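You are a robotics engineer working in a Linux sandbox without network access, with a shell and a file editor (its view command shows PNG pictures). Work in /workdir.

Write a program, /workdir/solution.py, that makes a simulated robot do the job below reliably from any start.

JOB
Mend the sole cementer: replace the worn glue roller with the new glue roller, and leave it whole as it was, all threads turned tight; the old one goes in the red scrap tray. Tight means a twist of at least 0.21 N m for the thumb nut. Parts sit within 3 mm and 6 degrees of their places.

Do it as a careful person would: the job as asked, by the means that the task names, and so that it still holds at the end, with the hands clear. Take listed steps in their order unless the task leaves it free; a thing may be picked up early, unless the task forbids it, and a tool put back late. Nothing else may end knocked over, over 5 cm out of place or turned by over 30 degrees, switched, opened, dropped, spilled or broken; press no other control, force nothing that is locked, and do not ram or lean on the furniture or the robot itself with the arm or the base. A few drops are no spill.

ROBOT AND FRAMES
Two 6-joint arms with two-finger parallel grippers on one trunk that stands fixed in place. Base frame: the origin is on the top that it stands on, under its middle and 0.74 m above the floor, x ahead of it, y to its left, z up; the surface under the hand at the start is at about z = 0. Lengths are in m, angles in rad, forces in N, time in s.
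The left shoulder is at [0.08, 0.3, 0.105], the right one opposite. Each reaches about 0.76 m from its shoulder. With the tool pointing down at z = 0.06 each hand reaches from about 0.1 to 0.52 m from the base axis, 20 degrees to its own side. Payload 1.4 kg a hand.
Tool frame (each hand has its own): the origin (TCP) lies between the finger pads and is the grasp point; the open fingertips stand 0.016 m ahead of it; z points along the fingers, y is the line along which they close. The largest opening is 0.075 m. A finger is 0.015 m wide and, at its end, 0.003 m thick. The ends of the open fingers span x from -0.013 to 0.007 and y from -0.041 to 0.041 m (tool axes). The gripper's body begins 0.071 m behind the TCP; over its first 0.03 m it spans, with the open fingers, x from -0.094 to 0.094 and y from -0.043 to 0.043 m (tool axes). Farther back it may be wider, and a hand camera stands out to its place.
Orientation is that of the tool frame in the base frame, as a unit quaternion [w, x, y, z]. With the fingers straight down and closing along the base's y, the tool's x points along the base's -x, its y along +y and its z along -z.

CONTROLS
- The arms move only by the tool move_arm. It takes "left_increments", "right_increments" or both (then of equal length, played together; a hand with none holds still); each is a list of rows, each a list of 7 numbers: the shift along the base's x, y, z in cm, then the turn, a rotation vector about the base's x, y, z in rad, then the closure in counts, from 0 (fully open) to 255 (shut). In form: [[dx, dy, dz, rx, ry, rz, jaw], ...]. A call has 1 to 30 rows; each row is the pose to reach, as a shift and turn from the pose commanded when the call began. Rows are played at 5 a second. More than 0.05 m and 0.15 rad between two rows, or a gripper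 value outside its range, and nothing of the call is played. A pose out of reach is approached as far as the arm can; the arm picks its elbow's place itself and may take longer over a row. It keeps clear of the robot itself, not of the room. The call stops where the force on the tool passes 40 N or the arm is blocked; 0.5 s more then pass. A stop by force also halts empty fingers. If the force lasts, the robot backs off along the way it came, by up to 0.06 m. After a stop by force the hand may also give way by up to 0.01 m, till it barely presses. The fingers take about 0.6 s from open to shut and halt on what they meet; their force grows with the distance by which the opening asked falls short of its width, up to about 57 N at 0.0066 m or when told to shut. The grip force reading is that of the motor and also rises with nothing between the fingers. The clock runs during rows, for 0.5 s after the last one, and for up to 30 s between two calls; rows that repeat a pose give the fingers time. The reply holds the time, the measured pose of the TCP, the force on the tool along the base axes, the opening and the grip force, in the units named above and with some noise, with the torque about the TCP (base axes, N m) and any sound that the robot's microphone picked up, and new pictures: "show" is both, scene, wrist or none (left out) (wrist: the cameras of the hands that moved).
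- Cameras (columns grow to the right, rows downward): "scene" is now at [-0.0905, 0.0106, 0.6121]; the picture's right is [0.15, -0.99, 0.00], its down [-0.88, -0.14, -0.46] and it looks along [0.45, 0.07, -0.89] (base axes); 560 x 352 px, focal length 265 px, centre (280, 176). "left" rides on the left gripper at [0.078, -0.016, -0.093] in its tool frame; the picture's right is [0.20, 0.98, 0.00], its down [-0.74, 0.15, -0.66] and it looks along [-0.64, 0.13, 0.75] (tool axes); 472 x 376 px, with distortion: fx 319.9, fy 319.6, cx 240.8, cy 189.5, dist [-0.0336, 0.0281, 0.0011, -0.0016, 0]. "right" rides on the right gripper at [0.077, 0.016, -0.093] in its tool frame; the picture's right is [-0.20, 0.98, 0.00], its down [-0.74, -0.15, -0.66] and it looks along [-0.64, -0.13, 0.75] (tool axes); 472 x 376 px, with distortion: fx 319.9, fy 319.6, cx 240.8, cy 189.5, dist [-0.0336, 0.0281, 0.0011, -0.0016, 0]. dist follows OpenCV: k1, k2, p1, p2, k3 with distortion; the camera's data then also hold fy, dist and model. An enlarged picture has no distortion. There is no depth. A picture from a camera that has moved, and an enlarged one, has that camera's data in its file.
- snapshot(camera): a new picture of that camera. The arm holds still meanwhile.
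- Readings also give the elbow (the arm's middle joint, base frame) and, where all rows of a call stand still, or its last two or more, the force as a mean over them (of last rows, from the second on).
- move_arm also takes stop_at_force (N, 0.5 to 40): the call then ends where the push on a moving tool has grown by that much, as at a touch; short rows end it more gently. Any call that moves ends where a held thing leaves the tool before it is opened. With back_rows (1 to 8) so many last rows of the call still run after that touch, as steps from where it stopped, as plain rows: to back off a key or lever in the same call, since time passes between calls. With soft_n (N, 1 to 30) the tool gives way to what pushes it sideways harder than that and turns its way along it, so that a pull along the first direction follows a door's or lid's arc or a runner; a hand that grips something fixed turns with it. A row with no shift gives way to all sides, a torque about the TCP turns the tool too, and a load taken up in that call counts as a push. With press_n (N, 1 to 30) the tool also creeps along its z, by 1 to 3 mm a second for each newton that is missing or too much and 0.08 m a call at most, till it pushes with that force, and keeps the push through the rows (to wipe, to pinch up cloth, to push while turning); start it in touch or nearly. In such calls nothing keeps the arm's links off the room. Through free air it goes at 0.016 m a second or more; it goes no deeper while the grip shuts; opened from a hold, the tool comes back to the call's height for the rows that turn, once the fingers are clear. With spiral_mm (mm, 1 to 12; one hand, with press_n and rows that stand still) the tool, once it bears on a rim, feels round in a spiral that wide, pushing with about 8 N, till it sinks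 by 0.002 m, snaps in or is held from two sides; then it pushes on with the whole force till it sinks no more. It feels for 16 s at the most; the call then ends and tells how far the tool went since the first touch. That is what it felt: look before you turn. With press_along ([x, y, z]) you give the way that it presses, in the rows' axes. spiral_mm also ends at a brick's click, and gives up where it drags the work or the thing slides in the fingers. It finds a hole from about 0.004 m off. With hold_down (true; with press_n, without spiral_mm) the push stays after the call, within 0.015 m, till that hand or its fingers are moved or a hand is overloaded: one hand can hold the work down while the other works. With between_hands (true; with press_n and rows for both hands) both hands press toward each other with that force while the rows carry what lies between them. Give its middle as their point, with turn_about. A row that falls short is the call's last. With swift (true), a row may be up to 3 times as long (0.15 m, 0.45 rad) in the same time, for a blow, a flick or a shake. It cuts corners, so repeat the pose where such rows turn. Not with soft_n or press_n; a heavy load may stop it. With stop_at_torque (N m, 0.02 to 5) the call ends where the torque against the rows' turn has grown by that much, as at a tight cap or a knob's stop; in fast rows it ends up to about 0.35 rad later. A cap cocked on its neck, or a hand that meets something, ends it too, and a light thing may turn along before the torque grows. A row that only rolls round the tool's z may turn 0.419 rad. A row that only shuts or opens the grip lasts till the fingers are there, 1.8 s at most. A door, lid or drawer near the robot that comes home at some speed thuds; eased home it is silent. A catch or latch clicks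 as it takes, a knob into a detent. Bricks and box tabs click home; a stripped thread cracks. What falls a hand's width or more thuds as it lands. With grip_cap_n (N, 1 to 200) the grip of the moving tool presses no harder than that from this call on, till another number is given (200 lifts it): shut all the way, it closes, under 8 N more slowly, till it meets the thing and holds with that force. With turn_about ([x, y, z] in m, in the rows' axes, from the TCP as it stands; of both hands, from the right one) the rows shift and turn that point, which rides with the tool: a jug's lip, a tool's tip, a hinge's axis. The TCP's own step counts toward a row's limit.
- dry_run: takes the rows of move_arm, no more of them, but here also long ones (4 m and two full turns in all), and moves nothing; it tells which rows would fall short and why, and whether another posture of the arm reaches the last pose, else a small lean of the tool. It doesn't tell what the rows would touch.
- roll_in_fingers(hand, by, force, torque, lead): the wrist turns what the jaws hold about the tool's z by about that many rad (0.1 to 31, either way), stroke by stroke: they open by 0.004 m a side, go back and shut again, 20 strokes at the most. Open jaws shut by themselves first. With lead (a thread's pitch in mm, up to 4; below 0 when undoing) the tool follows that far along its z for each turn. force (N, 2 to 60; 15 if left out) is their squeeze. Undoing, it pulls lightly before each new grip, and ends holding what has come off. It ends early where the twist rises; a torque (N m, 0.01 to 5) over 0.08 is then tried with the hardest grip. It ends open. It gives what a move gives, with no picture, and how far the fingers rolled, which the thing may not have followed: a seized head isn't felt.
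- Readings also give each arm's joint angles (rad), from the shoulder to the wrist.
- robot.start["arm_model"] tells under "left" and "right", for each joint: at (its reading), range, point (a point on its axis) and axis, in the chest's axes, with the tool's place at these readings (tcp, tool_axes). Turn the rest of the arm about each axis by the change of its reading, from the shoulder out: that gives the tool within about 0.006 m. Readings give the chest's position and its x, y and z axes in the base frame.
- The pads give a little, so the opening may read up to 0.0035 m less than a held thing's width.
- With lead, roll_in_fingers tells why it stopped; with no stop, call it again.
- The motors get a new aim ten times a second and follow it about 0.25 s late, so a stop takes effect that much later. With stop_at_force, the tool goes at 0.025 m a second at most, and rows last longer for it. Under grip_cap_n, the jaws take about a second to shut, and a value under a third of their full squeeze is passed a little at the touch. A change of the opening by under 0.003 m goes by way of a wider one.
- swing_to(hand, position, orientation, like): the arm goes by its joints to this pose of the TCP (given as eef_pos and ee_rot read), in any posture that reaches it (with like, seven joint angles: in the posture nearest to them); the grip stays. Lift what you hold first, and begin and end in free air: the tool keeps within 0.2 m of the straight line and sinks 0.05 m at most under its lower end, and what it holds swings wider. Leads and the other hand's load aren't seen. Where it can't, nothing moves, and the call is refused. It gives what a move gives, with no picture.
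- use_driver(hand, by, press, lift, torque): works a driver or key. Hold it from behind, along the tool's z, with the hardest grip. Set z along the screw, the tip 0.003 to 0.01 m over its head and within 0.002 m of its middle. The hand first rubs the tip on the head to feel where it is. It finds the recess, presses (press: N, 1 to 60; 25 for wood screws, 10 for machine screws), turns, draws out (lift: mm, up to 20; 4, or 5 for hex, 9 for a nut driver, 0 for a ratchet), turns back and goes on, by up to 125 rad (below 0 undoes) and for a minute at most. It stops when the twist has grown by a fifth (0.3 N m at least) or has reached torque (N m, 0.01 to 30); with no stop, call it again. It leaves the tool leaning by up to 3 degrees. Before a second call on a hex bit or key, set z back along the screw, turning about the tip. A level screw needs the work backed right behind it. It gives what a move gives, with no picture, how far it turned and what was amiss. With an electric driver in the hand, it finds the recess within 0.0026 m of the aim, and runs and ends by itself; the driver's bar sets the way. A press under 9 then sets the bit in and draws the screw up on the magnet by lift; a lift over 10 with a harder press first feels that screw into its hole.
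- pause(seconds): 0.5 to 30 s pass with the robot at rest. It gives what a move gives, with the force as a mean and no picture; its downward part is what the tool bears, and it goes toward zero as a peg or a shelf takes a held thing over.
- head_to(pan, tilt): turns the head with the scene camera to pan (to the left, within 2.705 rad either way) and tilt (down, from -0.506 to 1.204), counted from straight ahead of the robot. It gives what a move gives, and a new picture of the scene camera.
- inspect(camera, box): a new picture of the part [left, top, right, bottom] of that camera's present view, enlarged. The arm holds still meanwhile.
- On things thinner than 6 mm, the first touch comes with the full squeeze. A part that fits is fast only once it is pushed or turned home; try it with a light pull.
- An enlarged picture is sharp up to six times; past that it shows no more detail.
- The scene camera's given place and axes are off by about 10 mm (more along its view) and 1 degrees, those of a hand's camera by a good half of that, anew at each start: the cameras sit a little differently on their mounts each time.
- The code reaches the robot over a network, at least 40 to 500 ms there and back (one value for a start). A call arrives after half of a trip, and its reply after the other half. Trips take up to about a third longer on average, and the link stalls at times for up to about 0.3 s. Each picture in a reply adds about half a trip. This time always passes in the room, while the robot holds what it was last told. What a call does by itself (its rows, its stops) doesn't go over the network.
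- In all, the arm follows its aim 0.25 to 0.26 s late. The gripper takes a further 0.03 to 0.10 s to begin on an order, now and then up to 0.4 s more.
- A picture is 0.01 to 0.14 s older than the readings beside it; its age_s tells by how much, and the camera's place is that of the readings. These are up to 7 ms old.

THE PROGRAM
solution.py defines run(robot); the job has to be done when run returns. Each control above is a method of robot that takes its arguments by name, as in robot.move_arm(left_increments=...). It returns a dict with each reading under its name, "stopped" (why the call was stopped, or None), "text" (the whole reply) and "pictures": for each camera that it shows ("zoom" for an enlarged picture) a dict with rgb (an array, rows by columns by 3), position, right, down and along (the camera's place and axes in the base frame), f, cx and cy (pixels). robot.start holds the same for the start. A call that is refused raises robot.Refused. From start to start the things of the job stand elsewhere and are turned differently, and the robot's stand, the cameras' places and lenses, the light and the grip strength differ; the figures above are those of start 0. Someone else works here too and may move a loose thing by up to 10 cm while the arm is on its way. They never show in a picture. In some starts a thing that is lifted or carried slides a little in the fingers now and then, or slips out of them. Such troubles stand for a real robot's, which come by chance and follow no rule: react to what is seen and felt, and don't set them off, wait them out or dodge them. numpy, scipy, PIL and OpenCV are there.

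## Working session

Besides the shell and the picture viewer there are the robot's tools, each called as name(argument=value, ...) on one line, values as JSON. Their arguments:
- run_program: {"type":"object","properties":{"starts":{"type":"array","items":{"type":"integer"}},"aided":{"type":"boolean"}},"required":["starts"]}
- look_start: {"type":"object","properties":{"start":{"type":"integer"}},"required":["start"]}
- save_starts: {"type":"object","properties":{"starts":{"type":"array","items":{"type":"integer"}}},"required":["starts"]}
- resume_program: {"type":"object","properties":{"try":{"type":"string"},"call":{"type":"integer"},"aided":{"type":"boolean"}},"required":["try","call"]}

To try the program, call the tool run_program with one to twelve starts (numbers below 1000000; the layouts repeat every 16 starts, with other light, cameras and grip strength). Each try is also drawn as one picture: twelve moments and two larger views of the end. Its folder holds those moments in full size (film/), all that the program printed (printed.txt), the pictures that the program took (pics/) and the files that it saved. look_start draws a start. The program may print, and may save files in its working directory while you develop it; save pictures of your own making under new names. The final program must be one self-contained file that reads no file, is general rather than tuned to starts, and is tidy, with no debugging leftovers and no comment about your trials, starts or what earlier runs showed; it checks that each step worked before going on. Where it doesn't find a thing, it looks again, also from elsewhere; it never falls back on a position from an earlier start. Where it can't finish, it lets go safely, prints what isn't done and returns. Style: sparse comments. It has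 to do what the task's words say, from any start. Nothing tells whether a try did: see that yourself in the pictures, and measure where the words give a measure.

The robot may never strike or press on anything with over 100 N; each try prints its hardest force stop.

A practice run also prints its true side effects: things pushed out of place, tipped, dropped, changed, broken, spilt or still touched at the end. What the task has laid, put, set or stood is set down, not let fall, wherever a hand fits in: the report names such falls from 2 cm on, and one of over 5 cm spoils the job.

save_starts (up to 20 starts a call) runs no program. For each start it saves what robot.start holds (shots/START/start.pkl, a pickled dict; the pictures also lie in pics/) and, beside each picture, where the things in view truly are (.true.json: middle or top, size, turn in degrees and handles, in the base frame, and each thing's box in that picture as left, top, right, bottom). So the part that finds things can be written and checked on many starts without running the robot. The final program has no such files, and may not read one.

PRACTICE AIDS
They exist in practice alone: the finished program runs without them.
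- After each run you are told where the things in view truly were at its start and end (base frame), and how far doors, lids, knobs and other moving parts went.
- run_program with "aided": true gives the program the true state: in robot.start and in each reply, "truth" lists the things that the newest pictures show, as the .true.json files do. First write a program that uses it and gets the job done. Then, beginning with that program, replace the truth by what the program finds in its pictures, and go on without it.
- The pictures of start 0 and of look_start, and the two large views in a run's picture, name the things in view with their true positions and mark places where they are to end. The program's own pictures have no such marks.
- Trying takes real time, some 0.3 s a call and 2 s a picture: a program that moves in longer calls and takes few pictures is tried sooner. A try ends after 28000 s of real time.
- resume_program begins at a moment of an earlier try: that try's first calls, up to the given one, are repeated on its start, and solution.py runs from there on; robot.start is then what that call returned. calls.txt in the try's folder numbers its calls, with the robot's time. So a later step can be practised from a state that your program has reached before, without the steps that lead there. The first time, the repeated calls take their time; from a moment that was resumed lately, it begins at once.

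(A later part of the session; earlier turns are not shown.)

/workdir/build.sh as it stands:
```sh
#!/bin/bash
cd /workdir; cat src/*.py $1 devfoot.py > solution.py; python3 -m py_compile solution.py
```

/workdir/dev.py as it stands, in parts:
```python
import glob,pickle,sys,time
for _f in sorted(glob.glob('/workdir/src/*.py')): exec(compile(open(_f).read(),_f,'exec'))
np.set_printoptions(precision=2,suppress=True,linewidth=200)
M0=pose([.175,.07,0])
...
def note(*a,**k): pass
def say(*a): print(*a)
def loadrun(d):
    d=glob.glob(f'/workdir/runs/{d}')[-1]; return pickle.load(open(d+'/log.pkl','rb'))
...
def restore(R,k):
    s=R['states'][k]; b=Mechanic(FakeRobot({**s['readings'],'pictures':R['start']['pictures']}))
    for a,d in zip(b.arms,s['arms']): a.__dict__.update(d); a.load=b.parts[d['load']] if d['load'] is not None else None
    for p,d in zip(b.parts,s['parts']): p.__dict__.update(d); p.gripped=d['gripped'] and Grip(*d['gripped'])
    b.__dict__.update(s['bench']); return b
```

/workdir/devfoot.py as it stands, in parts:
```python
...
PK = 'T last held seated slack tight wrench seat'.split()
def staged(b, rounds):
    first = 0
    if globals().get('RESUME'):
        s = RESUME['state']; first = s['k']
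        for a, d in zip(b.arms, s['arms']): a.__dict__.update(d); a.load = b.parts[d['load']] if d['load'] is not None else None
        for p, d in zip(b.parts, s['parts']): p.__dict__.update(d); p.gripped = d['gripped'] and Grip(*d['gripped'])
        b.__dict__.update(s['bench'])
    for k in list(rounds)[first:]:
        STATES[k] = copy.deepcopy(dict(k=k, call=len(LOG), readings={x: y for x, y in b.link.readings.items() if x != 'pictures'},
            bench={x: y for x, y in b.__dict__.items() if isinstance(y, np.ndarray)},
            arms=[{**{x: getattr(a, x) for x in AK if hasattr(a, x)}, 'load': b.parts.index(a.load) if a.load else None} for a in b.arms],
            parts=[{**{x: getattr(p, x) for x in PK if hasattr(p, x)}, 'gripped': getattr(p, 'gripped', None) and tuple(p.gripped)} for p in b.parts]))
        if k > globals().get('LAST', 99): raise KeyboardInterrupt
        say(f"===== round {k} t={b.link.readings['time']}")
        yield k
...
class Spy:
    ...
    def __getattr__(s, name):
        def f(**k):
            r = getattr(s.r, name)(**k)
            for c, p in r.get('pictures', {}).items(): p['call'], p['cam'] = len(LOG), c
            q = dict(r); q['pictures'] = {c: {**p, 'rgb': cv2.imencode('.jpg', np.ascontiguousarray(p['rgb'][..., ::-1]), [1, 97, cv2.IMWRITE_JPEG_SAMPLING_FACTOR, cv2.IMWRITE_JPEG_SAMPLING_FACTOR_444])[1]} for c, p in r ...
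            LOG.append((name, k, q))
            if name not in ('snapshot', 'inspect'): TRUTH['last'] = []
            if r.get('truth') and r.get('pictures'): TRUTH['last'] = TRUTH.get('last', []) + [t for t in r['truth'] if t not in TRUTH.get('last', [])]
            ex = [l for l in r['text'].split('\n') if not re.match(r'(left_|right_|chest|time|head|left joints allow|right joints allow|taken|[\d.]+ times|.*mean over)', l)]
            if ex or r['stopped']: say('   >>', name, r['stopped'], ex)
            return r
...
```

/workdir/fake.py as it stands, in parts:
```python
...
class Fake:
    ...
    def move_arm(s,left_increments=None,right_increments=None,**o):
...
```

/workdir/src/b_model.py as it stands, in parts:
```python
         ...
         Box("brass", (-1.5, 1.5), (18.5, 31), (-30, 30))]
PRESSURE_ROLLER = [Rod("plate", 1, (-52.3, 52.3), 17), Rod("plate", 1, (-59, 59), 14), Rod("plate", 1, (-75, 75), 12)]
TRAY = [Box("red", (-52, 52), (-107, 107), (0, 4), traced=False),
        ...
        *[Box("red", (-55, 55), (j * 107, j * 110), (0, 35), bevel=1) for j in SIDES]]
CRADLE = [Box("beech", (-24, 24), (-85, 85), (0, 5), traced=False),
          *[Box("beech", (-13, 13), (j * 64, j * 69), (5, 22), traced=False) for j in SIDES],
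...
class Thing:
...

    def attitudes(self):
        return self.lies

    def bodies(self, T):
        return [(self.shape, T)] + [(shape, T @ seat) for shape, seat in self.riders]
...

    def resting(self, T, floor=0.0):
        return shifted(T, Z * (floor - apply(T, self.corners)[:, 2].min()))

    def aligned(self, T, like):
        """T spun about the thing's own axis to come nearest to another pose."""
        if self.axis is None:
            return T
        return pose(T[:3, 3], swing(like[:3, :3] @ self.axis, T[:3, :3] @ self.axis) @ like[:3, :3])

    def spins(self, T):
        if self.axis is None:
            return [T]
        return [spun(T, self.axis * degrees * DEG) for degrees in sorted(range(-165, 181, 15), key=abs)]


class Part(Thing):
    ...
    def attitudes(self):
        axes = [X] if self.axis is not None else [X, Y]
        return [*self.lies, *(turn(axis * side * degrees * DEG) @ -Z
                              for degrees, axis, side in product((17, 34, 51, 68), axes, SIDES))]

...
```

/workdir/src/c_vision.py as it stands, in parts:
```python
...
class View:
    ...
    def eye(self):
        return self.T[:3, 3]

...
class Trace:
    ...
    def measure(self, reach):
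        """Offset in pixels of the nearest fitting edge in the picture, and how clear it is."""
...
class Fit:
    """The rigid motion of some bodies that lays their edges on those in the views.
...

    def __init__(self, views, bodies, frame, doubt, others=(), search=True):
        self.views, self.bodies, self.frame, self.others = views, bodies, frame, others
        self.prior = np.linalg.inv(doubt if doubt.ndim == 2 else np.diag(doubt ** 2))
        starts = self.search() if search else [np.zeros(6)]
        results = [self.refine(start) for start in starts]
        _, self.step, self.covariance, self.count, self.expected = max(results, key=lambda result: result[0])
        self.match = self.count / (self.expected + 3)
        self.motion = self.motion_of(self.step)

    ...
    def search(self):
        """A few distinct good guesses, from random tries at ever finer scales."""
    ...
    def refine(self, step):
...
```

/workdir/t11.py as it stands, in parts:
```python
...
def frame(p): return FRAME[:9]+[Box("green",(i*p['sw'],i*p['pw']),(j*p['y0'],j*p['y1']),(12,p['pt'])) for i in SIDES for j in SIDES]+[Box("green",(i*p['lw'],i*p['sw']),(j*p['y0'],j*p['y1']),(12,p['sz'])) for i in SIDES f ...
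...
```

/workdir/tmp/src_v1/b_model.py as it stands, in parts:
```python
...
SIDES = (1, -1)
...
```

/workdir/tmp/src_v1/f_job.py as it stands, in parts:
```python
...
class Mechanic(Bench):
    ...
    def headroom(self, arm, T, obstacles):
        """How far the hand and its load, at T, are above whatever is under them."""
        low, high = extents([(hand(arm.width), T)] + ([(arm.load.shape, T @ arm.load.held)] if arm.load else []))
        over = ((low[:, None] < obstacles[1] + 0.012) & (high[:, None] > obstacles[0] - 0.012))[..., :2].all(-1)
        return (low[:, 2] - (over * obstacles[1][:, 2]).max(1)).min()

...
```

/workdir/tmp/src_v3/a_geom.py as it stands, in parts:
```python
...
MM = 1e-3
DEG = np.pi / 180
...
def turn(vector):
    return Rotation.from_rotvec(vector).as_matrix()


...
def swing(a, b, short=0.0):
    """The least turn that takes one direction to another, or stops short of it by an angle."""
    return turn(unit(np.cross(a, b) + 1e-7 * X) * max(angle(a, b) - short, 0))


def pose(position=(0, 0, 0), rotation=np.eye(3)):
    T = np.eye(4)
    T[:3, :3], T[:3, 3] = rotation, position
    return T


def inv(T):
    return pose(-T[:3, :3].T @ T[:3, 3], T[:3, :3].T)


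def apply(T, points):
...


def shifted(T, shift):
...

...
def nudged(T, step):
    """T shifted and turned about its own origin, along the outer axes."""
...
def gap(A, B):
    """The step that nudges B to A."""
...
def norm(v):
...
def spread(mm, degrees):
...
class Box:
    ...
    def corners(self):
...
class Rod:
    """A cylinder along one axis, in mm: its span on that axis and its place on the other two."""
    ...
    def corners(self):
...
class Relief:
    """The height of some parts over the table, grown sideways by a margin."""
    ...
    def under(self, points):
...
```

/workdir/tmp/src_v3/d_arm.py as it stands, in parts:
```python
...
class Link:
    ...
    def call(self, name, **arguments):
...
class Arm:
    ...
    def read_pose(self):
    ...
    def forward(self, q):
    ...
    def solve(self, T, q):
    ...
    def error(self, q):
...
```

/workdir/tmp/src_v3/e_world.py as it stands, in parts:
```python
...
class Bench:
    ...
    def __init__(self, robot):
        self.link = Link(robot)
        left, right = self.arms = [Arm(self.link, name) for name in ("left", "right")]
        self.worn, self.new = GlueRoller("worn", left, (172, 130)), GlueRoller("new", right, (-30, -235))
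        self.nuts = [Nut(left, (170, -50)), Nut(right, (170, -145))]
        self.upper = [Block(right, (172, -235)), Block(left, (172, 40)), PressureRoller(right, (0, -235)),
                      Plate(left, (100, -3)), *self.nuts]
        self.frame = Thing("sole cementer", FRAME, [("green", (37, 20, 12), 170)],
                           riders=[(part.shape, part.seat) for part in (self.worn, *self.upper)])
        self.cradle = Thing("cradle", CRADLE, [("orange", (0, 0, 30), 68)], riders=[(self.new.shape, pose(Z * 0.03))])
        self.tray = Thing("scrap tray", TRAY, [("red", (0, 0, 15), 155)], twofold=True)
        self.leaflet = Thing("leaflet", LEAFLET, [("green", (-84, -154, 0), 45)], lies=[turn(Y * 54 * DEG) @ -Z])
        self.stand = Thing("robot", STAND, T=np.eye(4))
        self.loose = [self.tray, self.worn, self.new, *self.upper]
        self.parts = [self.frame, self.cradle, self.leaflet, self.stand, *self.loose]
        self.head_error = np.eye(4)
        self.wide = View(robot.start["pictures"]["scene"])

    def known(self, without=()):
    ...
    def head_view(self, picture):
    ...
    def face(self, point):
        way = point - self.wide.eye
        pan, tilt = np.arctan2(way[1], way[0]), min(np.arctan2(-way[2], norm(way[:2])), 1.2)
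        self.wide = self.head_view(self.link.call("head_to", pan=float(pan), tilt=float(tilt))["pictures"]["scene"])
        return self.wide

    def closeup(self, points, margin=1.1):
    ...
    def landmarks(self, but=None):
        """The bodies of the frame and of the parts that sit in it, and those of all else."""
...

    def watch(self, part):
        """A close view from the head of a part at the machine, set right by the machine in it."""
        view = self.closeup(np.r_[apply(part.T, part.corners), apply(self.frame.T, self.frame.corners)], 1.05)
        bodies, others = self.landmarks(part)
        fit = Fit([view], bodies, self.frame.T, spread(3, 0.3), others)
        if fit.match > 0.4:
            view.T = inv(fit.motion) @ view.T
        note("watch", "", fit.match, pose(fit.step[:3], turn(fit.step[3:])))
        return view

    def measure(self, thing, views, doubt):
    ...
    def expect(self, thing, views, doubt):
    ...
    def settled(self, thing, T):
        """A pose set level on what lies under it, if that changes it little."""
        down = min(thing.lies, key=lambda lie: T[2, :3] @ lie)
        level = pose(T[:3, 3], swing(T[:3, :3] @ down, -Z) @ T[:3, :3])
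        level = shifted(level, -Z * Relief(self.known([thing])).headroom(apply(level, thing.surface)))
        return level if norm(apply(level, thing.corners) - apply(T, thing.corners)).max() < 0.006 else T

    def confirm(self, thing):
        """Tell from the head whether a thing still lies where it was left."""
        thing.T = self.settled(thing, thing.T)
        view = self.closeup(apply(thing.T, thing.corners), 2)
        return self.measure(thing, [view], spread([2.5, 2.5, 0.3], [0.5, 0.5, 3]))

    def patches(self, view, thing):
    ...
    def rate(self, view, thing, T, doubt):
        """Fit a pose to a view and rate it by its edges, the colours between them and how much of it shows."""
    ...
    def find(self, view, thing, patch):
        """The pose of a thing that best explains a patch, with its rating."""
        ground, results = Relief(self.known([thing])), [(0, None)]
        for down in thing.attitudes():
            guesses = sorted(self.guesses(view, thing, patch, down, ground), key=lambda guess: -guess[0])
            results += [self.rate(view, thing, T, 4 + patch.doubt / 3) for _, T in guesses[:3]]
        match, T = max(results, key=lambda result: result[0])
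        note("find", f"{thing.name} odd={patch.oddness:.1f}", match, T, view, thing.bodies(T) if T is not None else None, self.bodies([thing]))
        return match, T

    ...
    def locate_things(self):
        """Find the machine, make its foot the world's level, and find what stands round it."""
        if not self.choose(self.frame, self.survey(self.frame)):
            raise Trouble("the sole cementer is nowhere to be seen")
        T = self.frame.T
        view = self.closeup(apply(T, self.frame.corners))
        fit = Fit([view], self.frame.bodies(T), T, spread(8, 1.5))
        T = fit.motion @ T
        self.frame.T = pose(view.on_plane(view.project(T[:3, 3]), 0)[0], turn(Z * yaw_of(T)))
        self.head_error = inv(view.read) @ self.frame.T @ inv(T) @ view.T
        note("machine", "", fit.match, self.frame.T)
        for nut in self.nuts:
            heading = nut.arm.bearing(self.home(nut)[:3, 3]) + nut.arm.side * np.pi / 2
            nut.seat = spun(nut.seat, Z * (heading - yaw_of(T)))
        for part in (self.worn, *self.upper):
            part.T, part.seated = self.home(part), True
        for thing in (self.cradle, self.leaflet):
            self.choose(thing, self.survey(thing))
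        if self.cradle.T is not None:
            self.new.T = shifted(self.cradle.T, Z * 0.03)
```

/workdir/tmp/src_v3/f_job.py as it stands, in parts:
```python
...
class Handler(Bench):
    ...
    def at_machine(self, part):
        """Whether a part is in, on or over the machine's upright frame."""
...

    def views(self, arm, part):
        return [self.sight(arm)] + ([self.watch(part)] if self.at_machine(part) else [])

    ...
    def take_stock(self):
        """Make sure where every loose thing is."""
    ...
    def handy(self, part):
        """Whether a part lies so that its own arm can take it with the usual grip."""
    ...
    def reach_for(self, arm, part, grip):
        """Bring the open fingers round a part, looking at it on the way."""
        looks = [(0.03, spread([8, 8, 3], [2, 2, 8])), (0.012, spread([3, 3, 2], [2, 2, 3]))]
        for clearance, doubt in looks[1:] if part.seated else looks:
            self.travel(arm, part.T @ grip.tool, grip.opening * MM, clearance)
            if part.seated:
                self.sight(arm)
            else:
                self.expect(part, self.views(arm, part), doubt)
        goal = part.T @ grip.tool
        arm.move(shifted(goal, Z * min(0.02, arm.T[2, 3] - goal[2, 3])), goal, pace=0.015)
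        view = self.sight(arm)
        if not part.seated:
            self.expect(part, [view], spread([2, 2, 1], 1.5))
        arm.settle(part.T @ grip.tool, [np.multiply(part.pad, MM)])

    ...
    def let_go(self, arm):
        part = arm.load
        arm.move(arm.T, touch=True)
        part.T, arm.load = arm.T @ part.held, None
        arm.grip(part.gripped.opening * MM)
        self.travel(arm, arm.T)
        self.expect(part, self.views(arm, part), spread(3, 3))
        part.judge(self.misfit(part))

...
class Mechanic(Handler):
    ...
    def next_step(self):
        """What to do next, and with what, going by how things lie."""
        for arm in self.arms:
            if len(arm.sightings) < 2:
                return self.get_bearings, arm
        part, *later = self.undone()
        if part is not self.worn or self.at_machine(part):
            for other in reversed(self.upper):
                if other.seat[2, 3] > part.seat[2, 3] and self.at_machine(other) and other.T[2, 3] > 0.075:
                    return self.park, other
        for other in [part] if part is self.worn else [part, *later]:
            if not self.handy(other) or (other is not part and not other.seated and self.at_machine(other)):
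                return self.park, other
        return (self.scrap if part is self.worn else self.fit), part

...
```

```bash
cd /workdir && python3 - <<'EOF'
def sub(p,a,b):
    p='/workdir/'+p; s=open(p).read(); assert s.count(a)==1,(p,a,s.count(a)); open(p,'w').write(s.replace(a,b))
sub('src/b_model.py','''PRESSURE_ROLLER = [Rod("plate", 1, (-52.3, 52.3), 17), Rod("plate", 1, (-59, 59), 14), Rod("plate", 1, (-75, 75), 12)]''',
'''PRESSURE_ROLLER = [Rod("plate", 1, (-50, 50), 17), Rod("plate", 1, (-58, 58), 15), Rod("plate", 1, (-75, 75), 12),
                   *[Rod("black", 1, (j * y, j * (y + 1)), r) for j in SIDES for y, r in ((50, 15.1), (58, 12.1))],
                   *[Rod("worn", 1, (j * 75, j * 75.1), 12) for j in SIDES]]''')
sub('src/b_model.py','(-85, 85), (0, 5), traced','(-85, 85), (0, 8), traced')
sub('src/c_vision.py','''        starts = self.search() if search else [np.zeros(6)]
        results = [self.refine(start) for start in starts]
''','''        results = [self.refine(start) for start in self.search()]
''')
sub('src/c_vision.py',"doubt, others=(), search=True):","doubt, others=()):")
sub('src/e_world.py',"        self.head_error = np.eye(4)\n","        self.head_mount = self.head_error = np.eye(4)\n")
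sub('src/e_world.py','''        self.wide = self.head_view(self.link.call("head_to", pan=float(pan), tilt=float(tilt))["pictures"]["scene"])
        return self.wide
''','''        self.head_error = self.head_mount
        self.wide = self.head_view(self.link.call("head_to", pan=float(pan), tilt=float(tilt))["pictures"]["scene"])
        if self.frame.T is not None:
            self.head_error = inv(self.wide.read) @ self.registered(self.wide, 5).T
        return self.wide
''')
sub('src/e_world.py','''    def watch(self, part):
        """A close view from the head of a part at the machine, set right by the machine in it."""
        view = self.closeup(np.r_[apply(part.T, part.corners), apply(self.frame.T, self.frame.corners)], 1.05)
        bodies, others = self.landmarks(part)
        fit = Fit([view], bodies, self.frame.T, spread(3, 0.3), others)
        if fit.match > 0.4:
            view.T = inv(fit.motion) @ view.T
        note("watch", "", fit.match, pose(fit.step[:3], turn(fit.step[3:])))
        return view
''','''    def registered(self, view, mm, but=None):
        """A view from the head, set right by the machine in it."""
        bodies, others = self.landmarks(but)
        fit = Fit([view], bodies, self.frame.T, spread([mm, mm, 1.2], 0.2), others)
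        if fit.match > 0.4:
            view.T = inv(fit.motion) @ view.T
        note("watch", mm, fit.match, pose(fit.step[:3], turn(fit.step[3:])))
        return view

    def watch(self, part):
        view = self.closeup(np.r_[apply(part.T, part.corners), apply(self.frame.T, self.frame.corners)], 1.05)
        return self.registered(view, 3, part)
''')
sub('src/e_world.py',"        self.head_error = inv(view.read) @ self.frame.T @ inv(T) @ view.T\n","        self.head_mount = self.head_error = inv(view.read) @ self.frame.T @ inv(T) @ view.T\n")
sub('src/e_world.py','''        """A pose set level on what lies under it, if that changes it little."""
        down = min(thing.lies, key=lambda lie: T[2, :3] @ lie)
        level = pose(T[:3, 3], swing(T[:3, :3] @ down, -Z) @ T[:3, :3])
        level = shifted(level, -Z * Relief(self.known([thing])).headroom(apply(level, thing.surface)))
        return level if norm(apply(level, thing.corners) - apply(T, thing.corners)).max() < 0.006 else T
''','''        """A pose set level on the low, flat ground under it, if it is nearly so."""
        down = min((S[:3, :3] @ lie for S in thing.spins(T) for lie in thing.lies), key=lambda down: down[2])
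        level = thing.aligned(pose(T[:3, 3], swing(down, -Z) @ T[:3, :3]), T)
        tilt = norm(apply(level, thing.corners) - apply(T, thing.corners)).max()
        floor = np.median(Relief(self.known([thing])).under(apply(level, thing.sample)))
        level = thing.resting(level, floor)
        return level if tilt < 0.005 and floor < 0.02 and -0.006 < level[2, 3] - T[2, 3] < 0.011 else T
''')
sub('src/e_world.py','''        thing.T = self.settled(thing, thing.T)
        view = self.closeup(apply(thing.T, thing.corners), 2)
        return self.measure(thing, [view], spread([2.5, 2.5, 0.3], [0.5, 0.5, 3]))
''','''        T = thing.T = self.settled(thing, thing.T)
        view = self.closeup(apply(T, thing.corners), 2)
        found = self.measure(thing, [view], spread([2.5, 2.5, 0.3], [0.5, 0.5, 3]))
        if norm(apply(T, thing.corners) - apply(thing.T, thing.corners)).max() < 0.005:
            thing.T = T
        return found
''')
sub('src/e_world.py','''        for down in thing.attitudes():
            guesses = sorted(self.guesses(view, thing, patch, down, ground), key=lambda guess: -guess[0])
            results += [self.rate(view, thing, T, 4 + patch.doubt / 3) for _, T in guesses[:3]]
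''','''        for odds, down in thing.attitudes():
            guesses = sorted(self.guesses(view, thing, patch, down, ground), key=lambda guess: -guess[0])
            ratings = [self.rate(view, thing, T, 4 + patch.doubt / 3) for _, T in guesses[:3]]
            results += [(odds * match, T) for match, T in ratings]
''')
sub('src/b_model.py','''    def attitudes(self):
        return self.lies
''','''    def attitudes(self):
        """Its directions that may point down, each with a weight."""
        return [(1.0, down) for down in self.lies]
''')
sub('src/b_model.py','''        return [*self.lies, *(turn(axis * side * degrees * DEG) @ -Z
                              for degrees, axis, side in product((17, 34, 51, 68), axes, SIDES))]''','''        return super().attitudes() + [(0.9, turn(axis * side * degrees * DEG) @ -Z)
                                      for degrees, axis, side in product((17, 34, 51, 68), axes, SIDES)]''')
sub('src/f_job.py','''        looks = [(0.03, spread([8, 8, 3], [2, 2, 8])), (0.012, spread([3, 3, 2], [2, 2, 3]))]''','''        looks = [(0.03, spread([8, 8, 2], [2, 2, 8])), (0.012, spread([3, 3, 1.5], [2, 2, 3]))]''')
sub('src/f_job.py','''        self.expect(part, self.views(arm, part), spread(3, 3))
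        part.judge''','''        self.expect(part, self.views(arm, part), spread([3, 3, 2], 3))
        part.judge''')
# drop injection
sub('devfoot.py',"def staged(b, rounds):\n    first = 0\n","def staged(b, rounds):\n    first = 0; TRUTH['b'] = b\n")
sub('devfoot.py','''        def f(**k):
            r = getattr(s.r, name)(**k)
''','''        def f(**k):
            if name == 'move_arm' and globals().get('inject') and not TRUTH.get('busy'):
                TRUTH['busy'] = True; r = inject(s, k); TRUTH['busy'] = False
                if r: return r
            r = getattr(s.r, name)(**k)
''')
EOF
cat > drop.py <<'EOF'

# ---- dev: emulated slip-outs
DROPS = dict(n=3, carries=range(14), count=-1, last=None, went=0)
def inject(spy, k):
    b = TRUTH.get('b')
    if not b: return
    D = DROPS
    if 'plan' not in D:
        rng = np.random.default_rng(int(spy.start['pictures']['scene']['rgb'].astype(int).sum()))
        D['plan'] = {int(c): rng.uniform(0.01, 0.42) for c in rng.choice(list(D['carries']), D['n'], replace=False)}; say('DROPPLAN', D['plan']); D['seen'] = []
    key = [x for x in k if x.endswith('increments')][0]; arm = b.arms[key.startswith('right')]
    if not arm.load: return
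    tag = (id(arm.load), b.new.seated)
    if tag not in D['seen']: D['seen'].append(tag); D['went'] = 0
    c = D['seen'].index(tag)
    if c not in D['plan']: return
    rows = np.array(k[key]); went = D['went'] + np.cumsum(norm(np.diff(np.r_[np.zeros((1, 3)), rows[:, :3]], axis=0))) / 100; D['went'] = went[-1]
    if went[-1] < D['plan'][c]: return
    i = int(np.argmax(went >= D['plan'].pop(c))); w = arm.width
    jaw = float(255 * (1 - min(w + 0.008, .075) / .075)); still = rows[i, :6].tolist()
    r = spy.move_arm(**{key: rows[:i + 1].tolist()})
    cmd = nudged(arm.forward(arm.aim)[0], rows[i, :6] * [.01, .01, .01, 1, 1, 1]); b.link.readings.update(r)
    back = (gap(arm.read_pose(), cmd) * [100, 100, 100, 1, 1, 1]).tolist()
    spy.move_arm(**{key: [[0.] * 6 + [jaw]] * 3})
    r = dict(spy.move_arm(**{key: [back + [255.]] * 5})); r['stopped'] = 'the held thing left the tool'
    say('DROP', c, arm.load.name, 'from', apply(pose([.175, .07, 0]) @ inv(b.frame.T), (nudged(arm.read_pose(), arm.error(arm.solve(arm.read_pose(), arm.q))) @ arm.load.held)[:3, 3]) / MM, 'width', r[arm.name + '_width'])
    return r
EOF
cat > t20.py <<'EOF'
# replay take_stock of logged rounds with the present code
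from dev import *
import dev
class Replay:
    class Refused(Exception): pass
    def __init__(s,R,i): s.R=R; s.i=i
    def __getattr__(s,name):
        def f(**k):
            n,a,r=s.R['log'][s.i]
            if n!=name: raise StopIteration
            s.i+=1; r=dict(r); r['pictures']={c:{**p,'rgb':cv2.imdecode(p['rgb'],1)[...,::-1]} for c,p in r['pictures'].items()}; s.truth=r.get('truth',[]); return r
        return f
E=[]
def check(b,part):
    T=M0@inv(b.frame.T)@part.T; c=apply(T,(part.corners.min(0)+part.corners.max(0))/2)
    ts=[t for t in b.link.robot.truth if t['name']==part.name and 'centre' in t]
    if ts: E.append((part.name,min(((c-t['centre'])/MM for t in ts),key=norm)))
W=[]
dev.check=check; dev.note=lambda kind,name,match,*a: W.append(match) if kind=='watch' else None
for d in sorted(glob.glob('runs/017*')):
    R=loadrun(d.split('/')[1])
    for k in (8,9):
        b=restore(R,k); i=R['states'][k]['call']
        while R['log'][i][0]=='move_arm': i+=1
        j=max(j for j in range(i) if R['log'][j][0]=='head_to')
        b.link.readings.update(R['log'][i-1][2])
        for a in b.arms: a.q=a.solve(a.read_pose(),a.q)
        b.head_mount=b.head_error; b.link.robot=Replay(R,j); rd=dict(b.link.readings); b.face(Z); b.link.readings=rd; b.link.robot.i=i
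        try: b.take_stock()
        except StopIteration: pass
for n in {n for n,_ in E}:
    a=np.array([e for m,e in E if m==n]); print(n,len(a),a.mean(0),a.std(0),abs(a).max(0))
print(np.sort(W)[:8],np.mean(W))
EOF
python3 t20.py
```

```text
bridge plate 16 [ 0.2  -0.38  0.01] [0.42 0.28 0.03] [0.7  0.91 0.08]
gap block 32 [ 0.51 -0.34 -0.02] [0.52 0.5  0.05] [2.17 1.65 0.18]
scrap tray 16 [ 0.02  0.96 -0.72] [2.82 2.31 0.5 ] [5.67 3.9  2.61]
pressure roller 16 [ 0.07 -0.66  0.01] [0.54 0.31 0.05] [1.33 1.25 0.09]
worn glue roller 8 [ 0.1   0.33 -0.14] [0.51 0.5  0.2 ] [0.91 1.07 0.62]
new glue roller 16 [ 0.44 -0.65  0.02] [0.27 0.48 0.05] [0.92 1.45 0.11]
thumb nut 32 [ 0.56 -0.32 -0.51] [0.6  0.37 0.03] [2.04 0.97 0.56]
[0.68 0.68 0.69 0.71 0.71 0.71 0.72 0.72] 0.7480337640601643
```

```bash
cd /workdir && cat > sub.py <<'EOF'
def sub(p,a,b):
    p='/workdir/'+p; s=open(p).read(); assert s.count(a)==1,(p,a,s.count(a)); open(p,'w').write(s.replace(a,b))
EOF
python3 - <<'EOF'
from sub import sub
sub('src/e_world.py','''        T = thing.T = self.settled(thing, thing.T)
        view = self.closeup(apply(T, thing.corners), 2)
        found = self.measure(thing, [view], spread([2.5, 2.5, 0.3], [0.5, 0.5, 3]))
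        if norm(apply(T, thing.corners) - apply(thing.T, thing.corners)).max() < 0.005:
            thing.T = T
        return found
''','''        thing.T = self.settled(thing, thing.T)
        view = self.closeup(apply(thing.T, thing.corners), 2)
        return self.measure(thing, [view], spread([2.5, 2.5, 0.3], [0.5, 0.5, 3]))
''')
sub('src/f_job.py','''        for other in [part] if part is self.worn else [part, *later]:
            if not self.handy(other) or (other is not part and not other.seated and self.at_machine(other)):
                return self.park, other
        return''','''        astray = [other for other in later if not other.seated and self.perched(other)]
        astray += [other for other in ([part] if part is self.worn else [part, *later]) if not self.handy(other)]
        if astray:
            return self.park, max(astray, key=lambda other: other.foot())
        return''')
sub('src/f_job.py','''    def views(self, arm, part):''','''    def perched(self, part):
        return part.foot() > 0.016 or self.at_machine(part)

    def views(self, arm, part):''')
sub('src/b_model.py','''    def resting(self, T, floor=0.0):''','''    def foot(self):
        return apply(self.T, self.corners)[:, 2].min()

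    def resting(self, T, floor=0.0):''')
EOF
(timeout 500 python3 -u fake.py 5 "(4,(250,60),(0.92,0.4,0),10)" "(5,(200,-150),(0,0,-1),70)" "(2,(180,-130),(0,0,-1),120)" > tmp/f1.txt 2>&1 &) ; timeout 500 python3 -u fake.py 3 "(7,(330,-40),(0,0,1),0)" "(3,(180,-110),(0,-1,0),40)" > tmp/f2.txt 2>&1; sleep 30; for f in tmp/f1.txt tmp/f2.txt; do grep -e "-----\|TROUBLE\|DROP\|find\|plan \|calls\|Not fin\|replaced\|Error\|hand hits" $f | cut -c1-130 | uniq | head -60; done
```

```text
   find sole cementer odd=0.7 0.88 [175.   70.2   0.    0.1   0.    0. ]
   find cradle odd=0.1 0.86 [ 268.4 -206.5   -0.    -0.1    1.5    0. ]
   find leaflet odd=1.1 0.85 [503.3 167.5 133.3   1.6 -54.8   3.6]
----- get_bearings left
----- get_bearings right
   find scrap tray odd=1.0 0.58 [242.3 394.6   2.9   0.    1.2  -5.4]
   find scrap tray odd=1.3 0.58 [243.  395.1   2.2   0.1   1.5  -5.5]
   find scrap tray odd=0.1 0.86 [244.  395.2   0.2  -0.1  -0.2  -6. ]
----- park thumb nut
----- park bridge plate
----- park pressure roller
      SIM DROP pressure roller [ 200.  -150.    63.9]
TROUBLE the pressure roller slipped out of the fingers
   find pressure roller odd=0.9 0.85 [ 201.8 -151.3   60.9   -0.5   -0.3   70. ]
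----- park gap block
      SIM DROP gap block [250.  60.  46.]
TROUBLE the gap block slipped out of the fingers
   find gap block odd=0.7 0.81 [253.7  60.3  39.9 -43.2  79.1   8.4]
----- park gap block
----- park pressure roller
----- park gap block
plan left cost 0.79 51 23 55 [-33.7 -60.3 -72.3]
      SIM hand hits -14.7 [382.3 -81.9  19.8]
----- scrap worn glue roller
----- fit new glue roller
      SIM DROP new glue roller [ 180. -130.   56.]
TROUBLE the fingers miss the new glue roller
   find new glue roller odd=0.6 0.88 [ 180.  -130.4   56.     0.1    0.1  120. ]
----- park new glue roller
plan right cost -1.00 3182 44 62 [  -0.2   -0.1 -100. ]
----- fit new glue roller
----- fit gap block
----- fit pressure roller
----- fit bridge plate
----- fit thumb nut
The glue roller is replaced, both thumb nuts are tight and the worn roller lies in the scrap tray.
calls 848 time 411.4319369792938
   find sole cementer odd=0.7 0.88 [175.3  70.2  -0.5   0.1  -0.    0. ]
   find cradle odd=0.1 0.86 [ 268.5 -206.5   -0.1   -0.     1.1   -0. ]
   find leaflet odd=1.2 0.87 [518.6  28.3 134.9  -2.5 -54.3  -6.3]
----- get_bearings left
----- get_bearings right
   find scrap tray odd=0.5 0.74 [284.8 374.9   1.3  -0.8   0.4   0.8]
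----- park thumb nut
      SIM DROP thumb nut [330.  -40.    7.5]
TROUBLE the thumb nut slipped out of the fingers
   find thumb nut odd=1.1 0.74 [316.7 -38.6  23.3  24.4 -28.6 -93.2]
----- park bridge plate
----- park pressure roller
      SIM hand hits -1.1 [ 166.5 -179.3   38. ]
----- park gap block
      SIM DROP gap block [ 180.  -110.    61.7]
TROUBLE the gap block slipped out of the fingers
   find gap block odd=0.7 0.67 [ 179.8 -110.2   62.1   86.1   31.4   31.2]
   find gap block odd=0.8 0.67 [ 179.9 -110.2   62.    86.1   31.5   31.2]
   find gap block odd=1.0 0.72 [ 180.  -110.2   61.9   86.    31.1   31.1]
----- park gap block
plan right cost -0.24 491 3 21 [-45.9  55.2 -69.6]
----- scrap worn glue roller
----- park thumb nut
plan right cost -0.84 840 29.5 47.5 [ 12.1   9.3 -98.8]
TROUBLE the thumb nut is not where it was
----- park thumb nut
plan left cost -0.87 498 29.5 47.5 [ 24.4  15.1 -95.8]
      SIM hand hits -5.8 [323.  -41.1  18.8]
      SIM hand hits -4.8 [323.  -41.1  18.8]
----- park thumb nut
----- fit new glue roller
----- fit gap block
----- fit pressure roller
----- fit bridge plate
----- fit thumb nut
TROUBLE the thumb nut does not come tight
----- fit thumb nut
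      SIM hand hits -1.1 [197.3 137.6 142. ]
      SIM hand hits -1.0 [197.3 137.6 142. ]
      SIM hand hits -1.0 [197.3 137.7 141.9]
      SIM hand hits -1.1 [197.2 137.7 141.9]
      SIM hand hits -1.0 [197.2 137.7 141.9]
      SIM hand hits -1.0 [197.2 137.6 141.9]
      SIM hand hits -1.0 [197.3 137.6 142. ]
      SIM hand hits -1.1 [197.3 137.7 141.9]
TROUBLE the thumb nut is stuck
----- fit thumb nut
      SIM hand hits -1.1 [197.3 137.7 141.9]
      SIM hand hits -1.0 [197.3 137.7 141.9]
      SIM hand hits -1.1 [197.3 137.7 141.9]
TROUBLE the thumb nut is stuck
----- fit thumb nut
      SIM hand hits -1.1 [197.4 137.7 141.9]
      SIM hand hits -1.2 [197.4 137.7 141.9]
      SIM hand hits -1.2 [197.4 137.8 141.9]
      SIM hand hits -1.2 [197.3 137.8 141.9]
      SIM hand hits -1.1 [197.4 137.7 141.9]
      SIM hand hits -1.2 [197.3 137.7 141.9]
      SIM hand hits -1.2 [197.4 137.7 141.9]
      SIM hand hits -1.2 [197.4 137.8 141.9]
```

```bash
cd /workdir && ./build.sh drop.py
```

```text
(no output)
```

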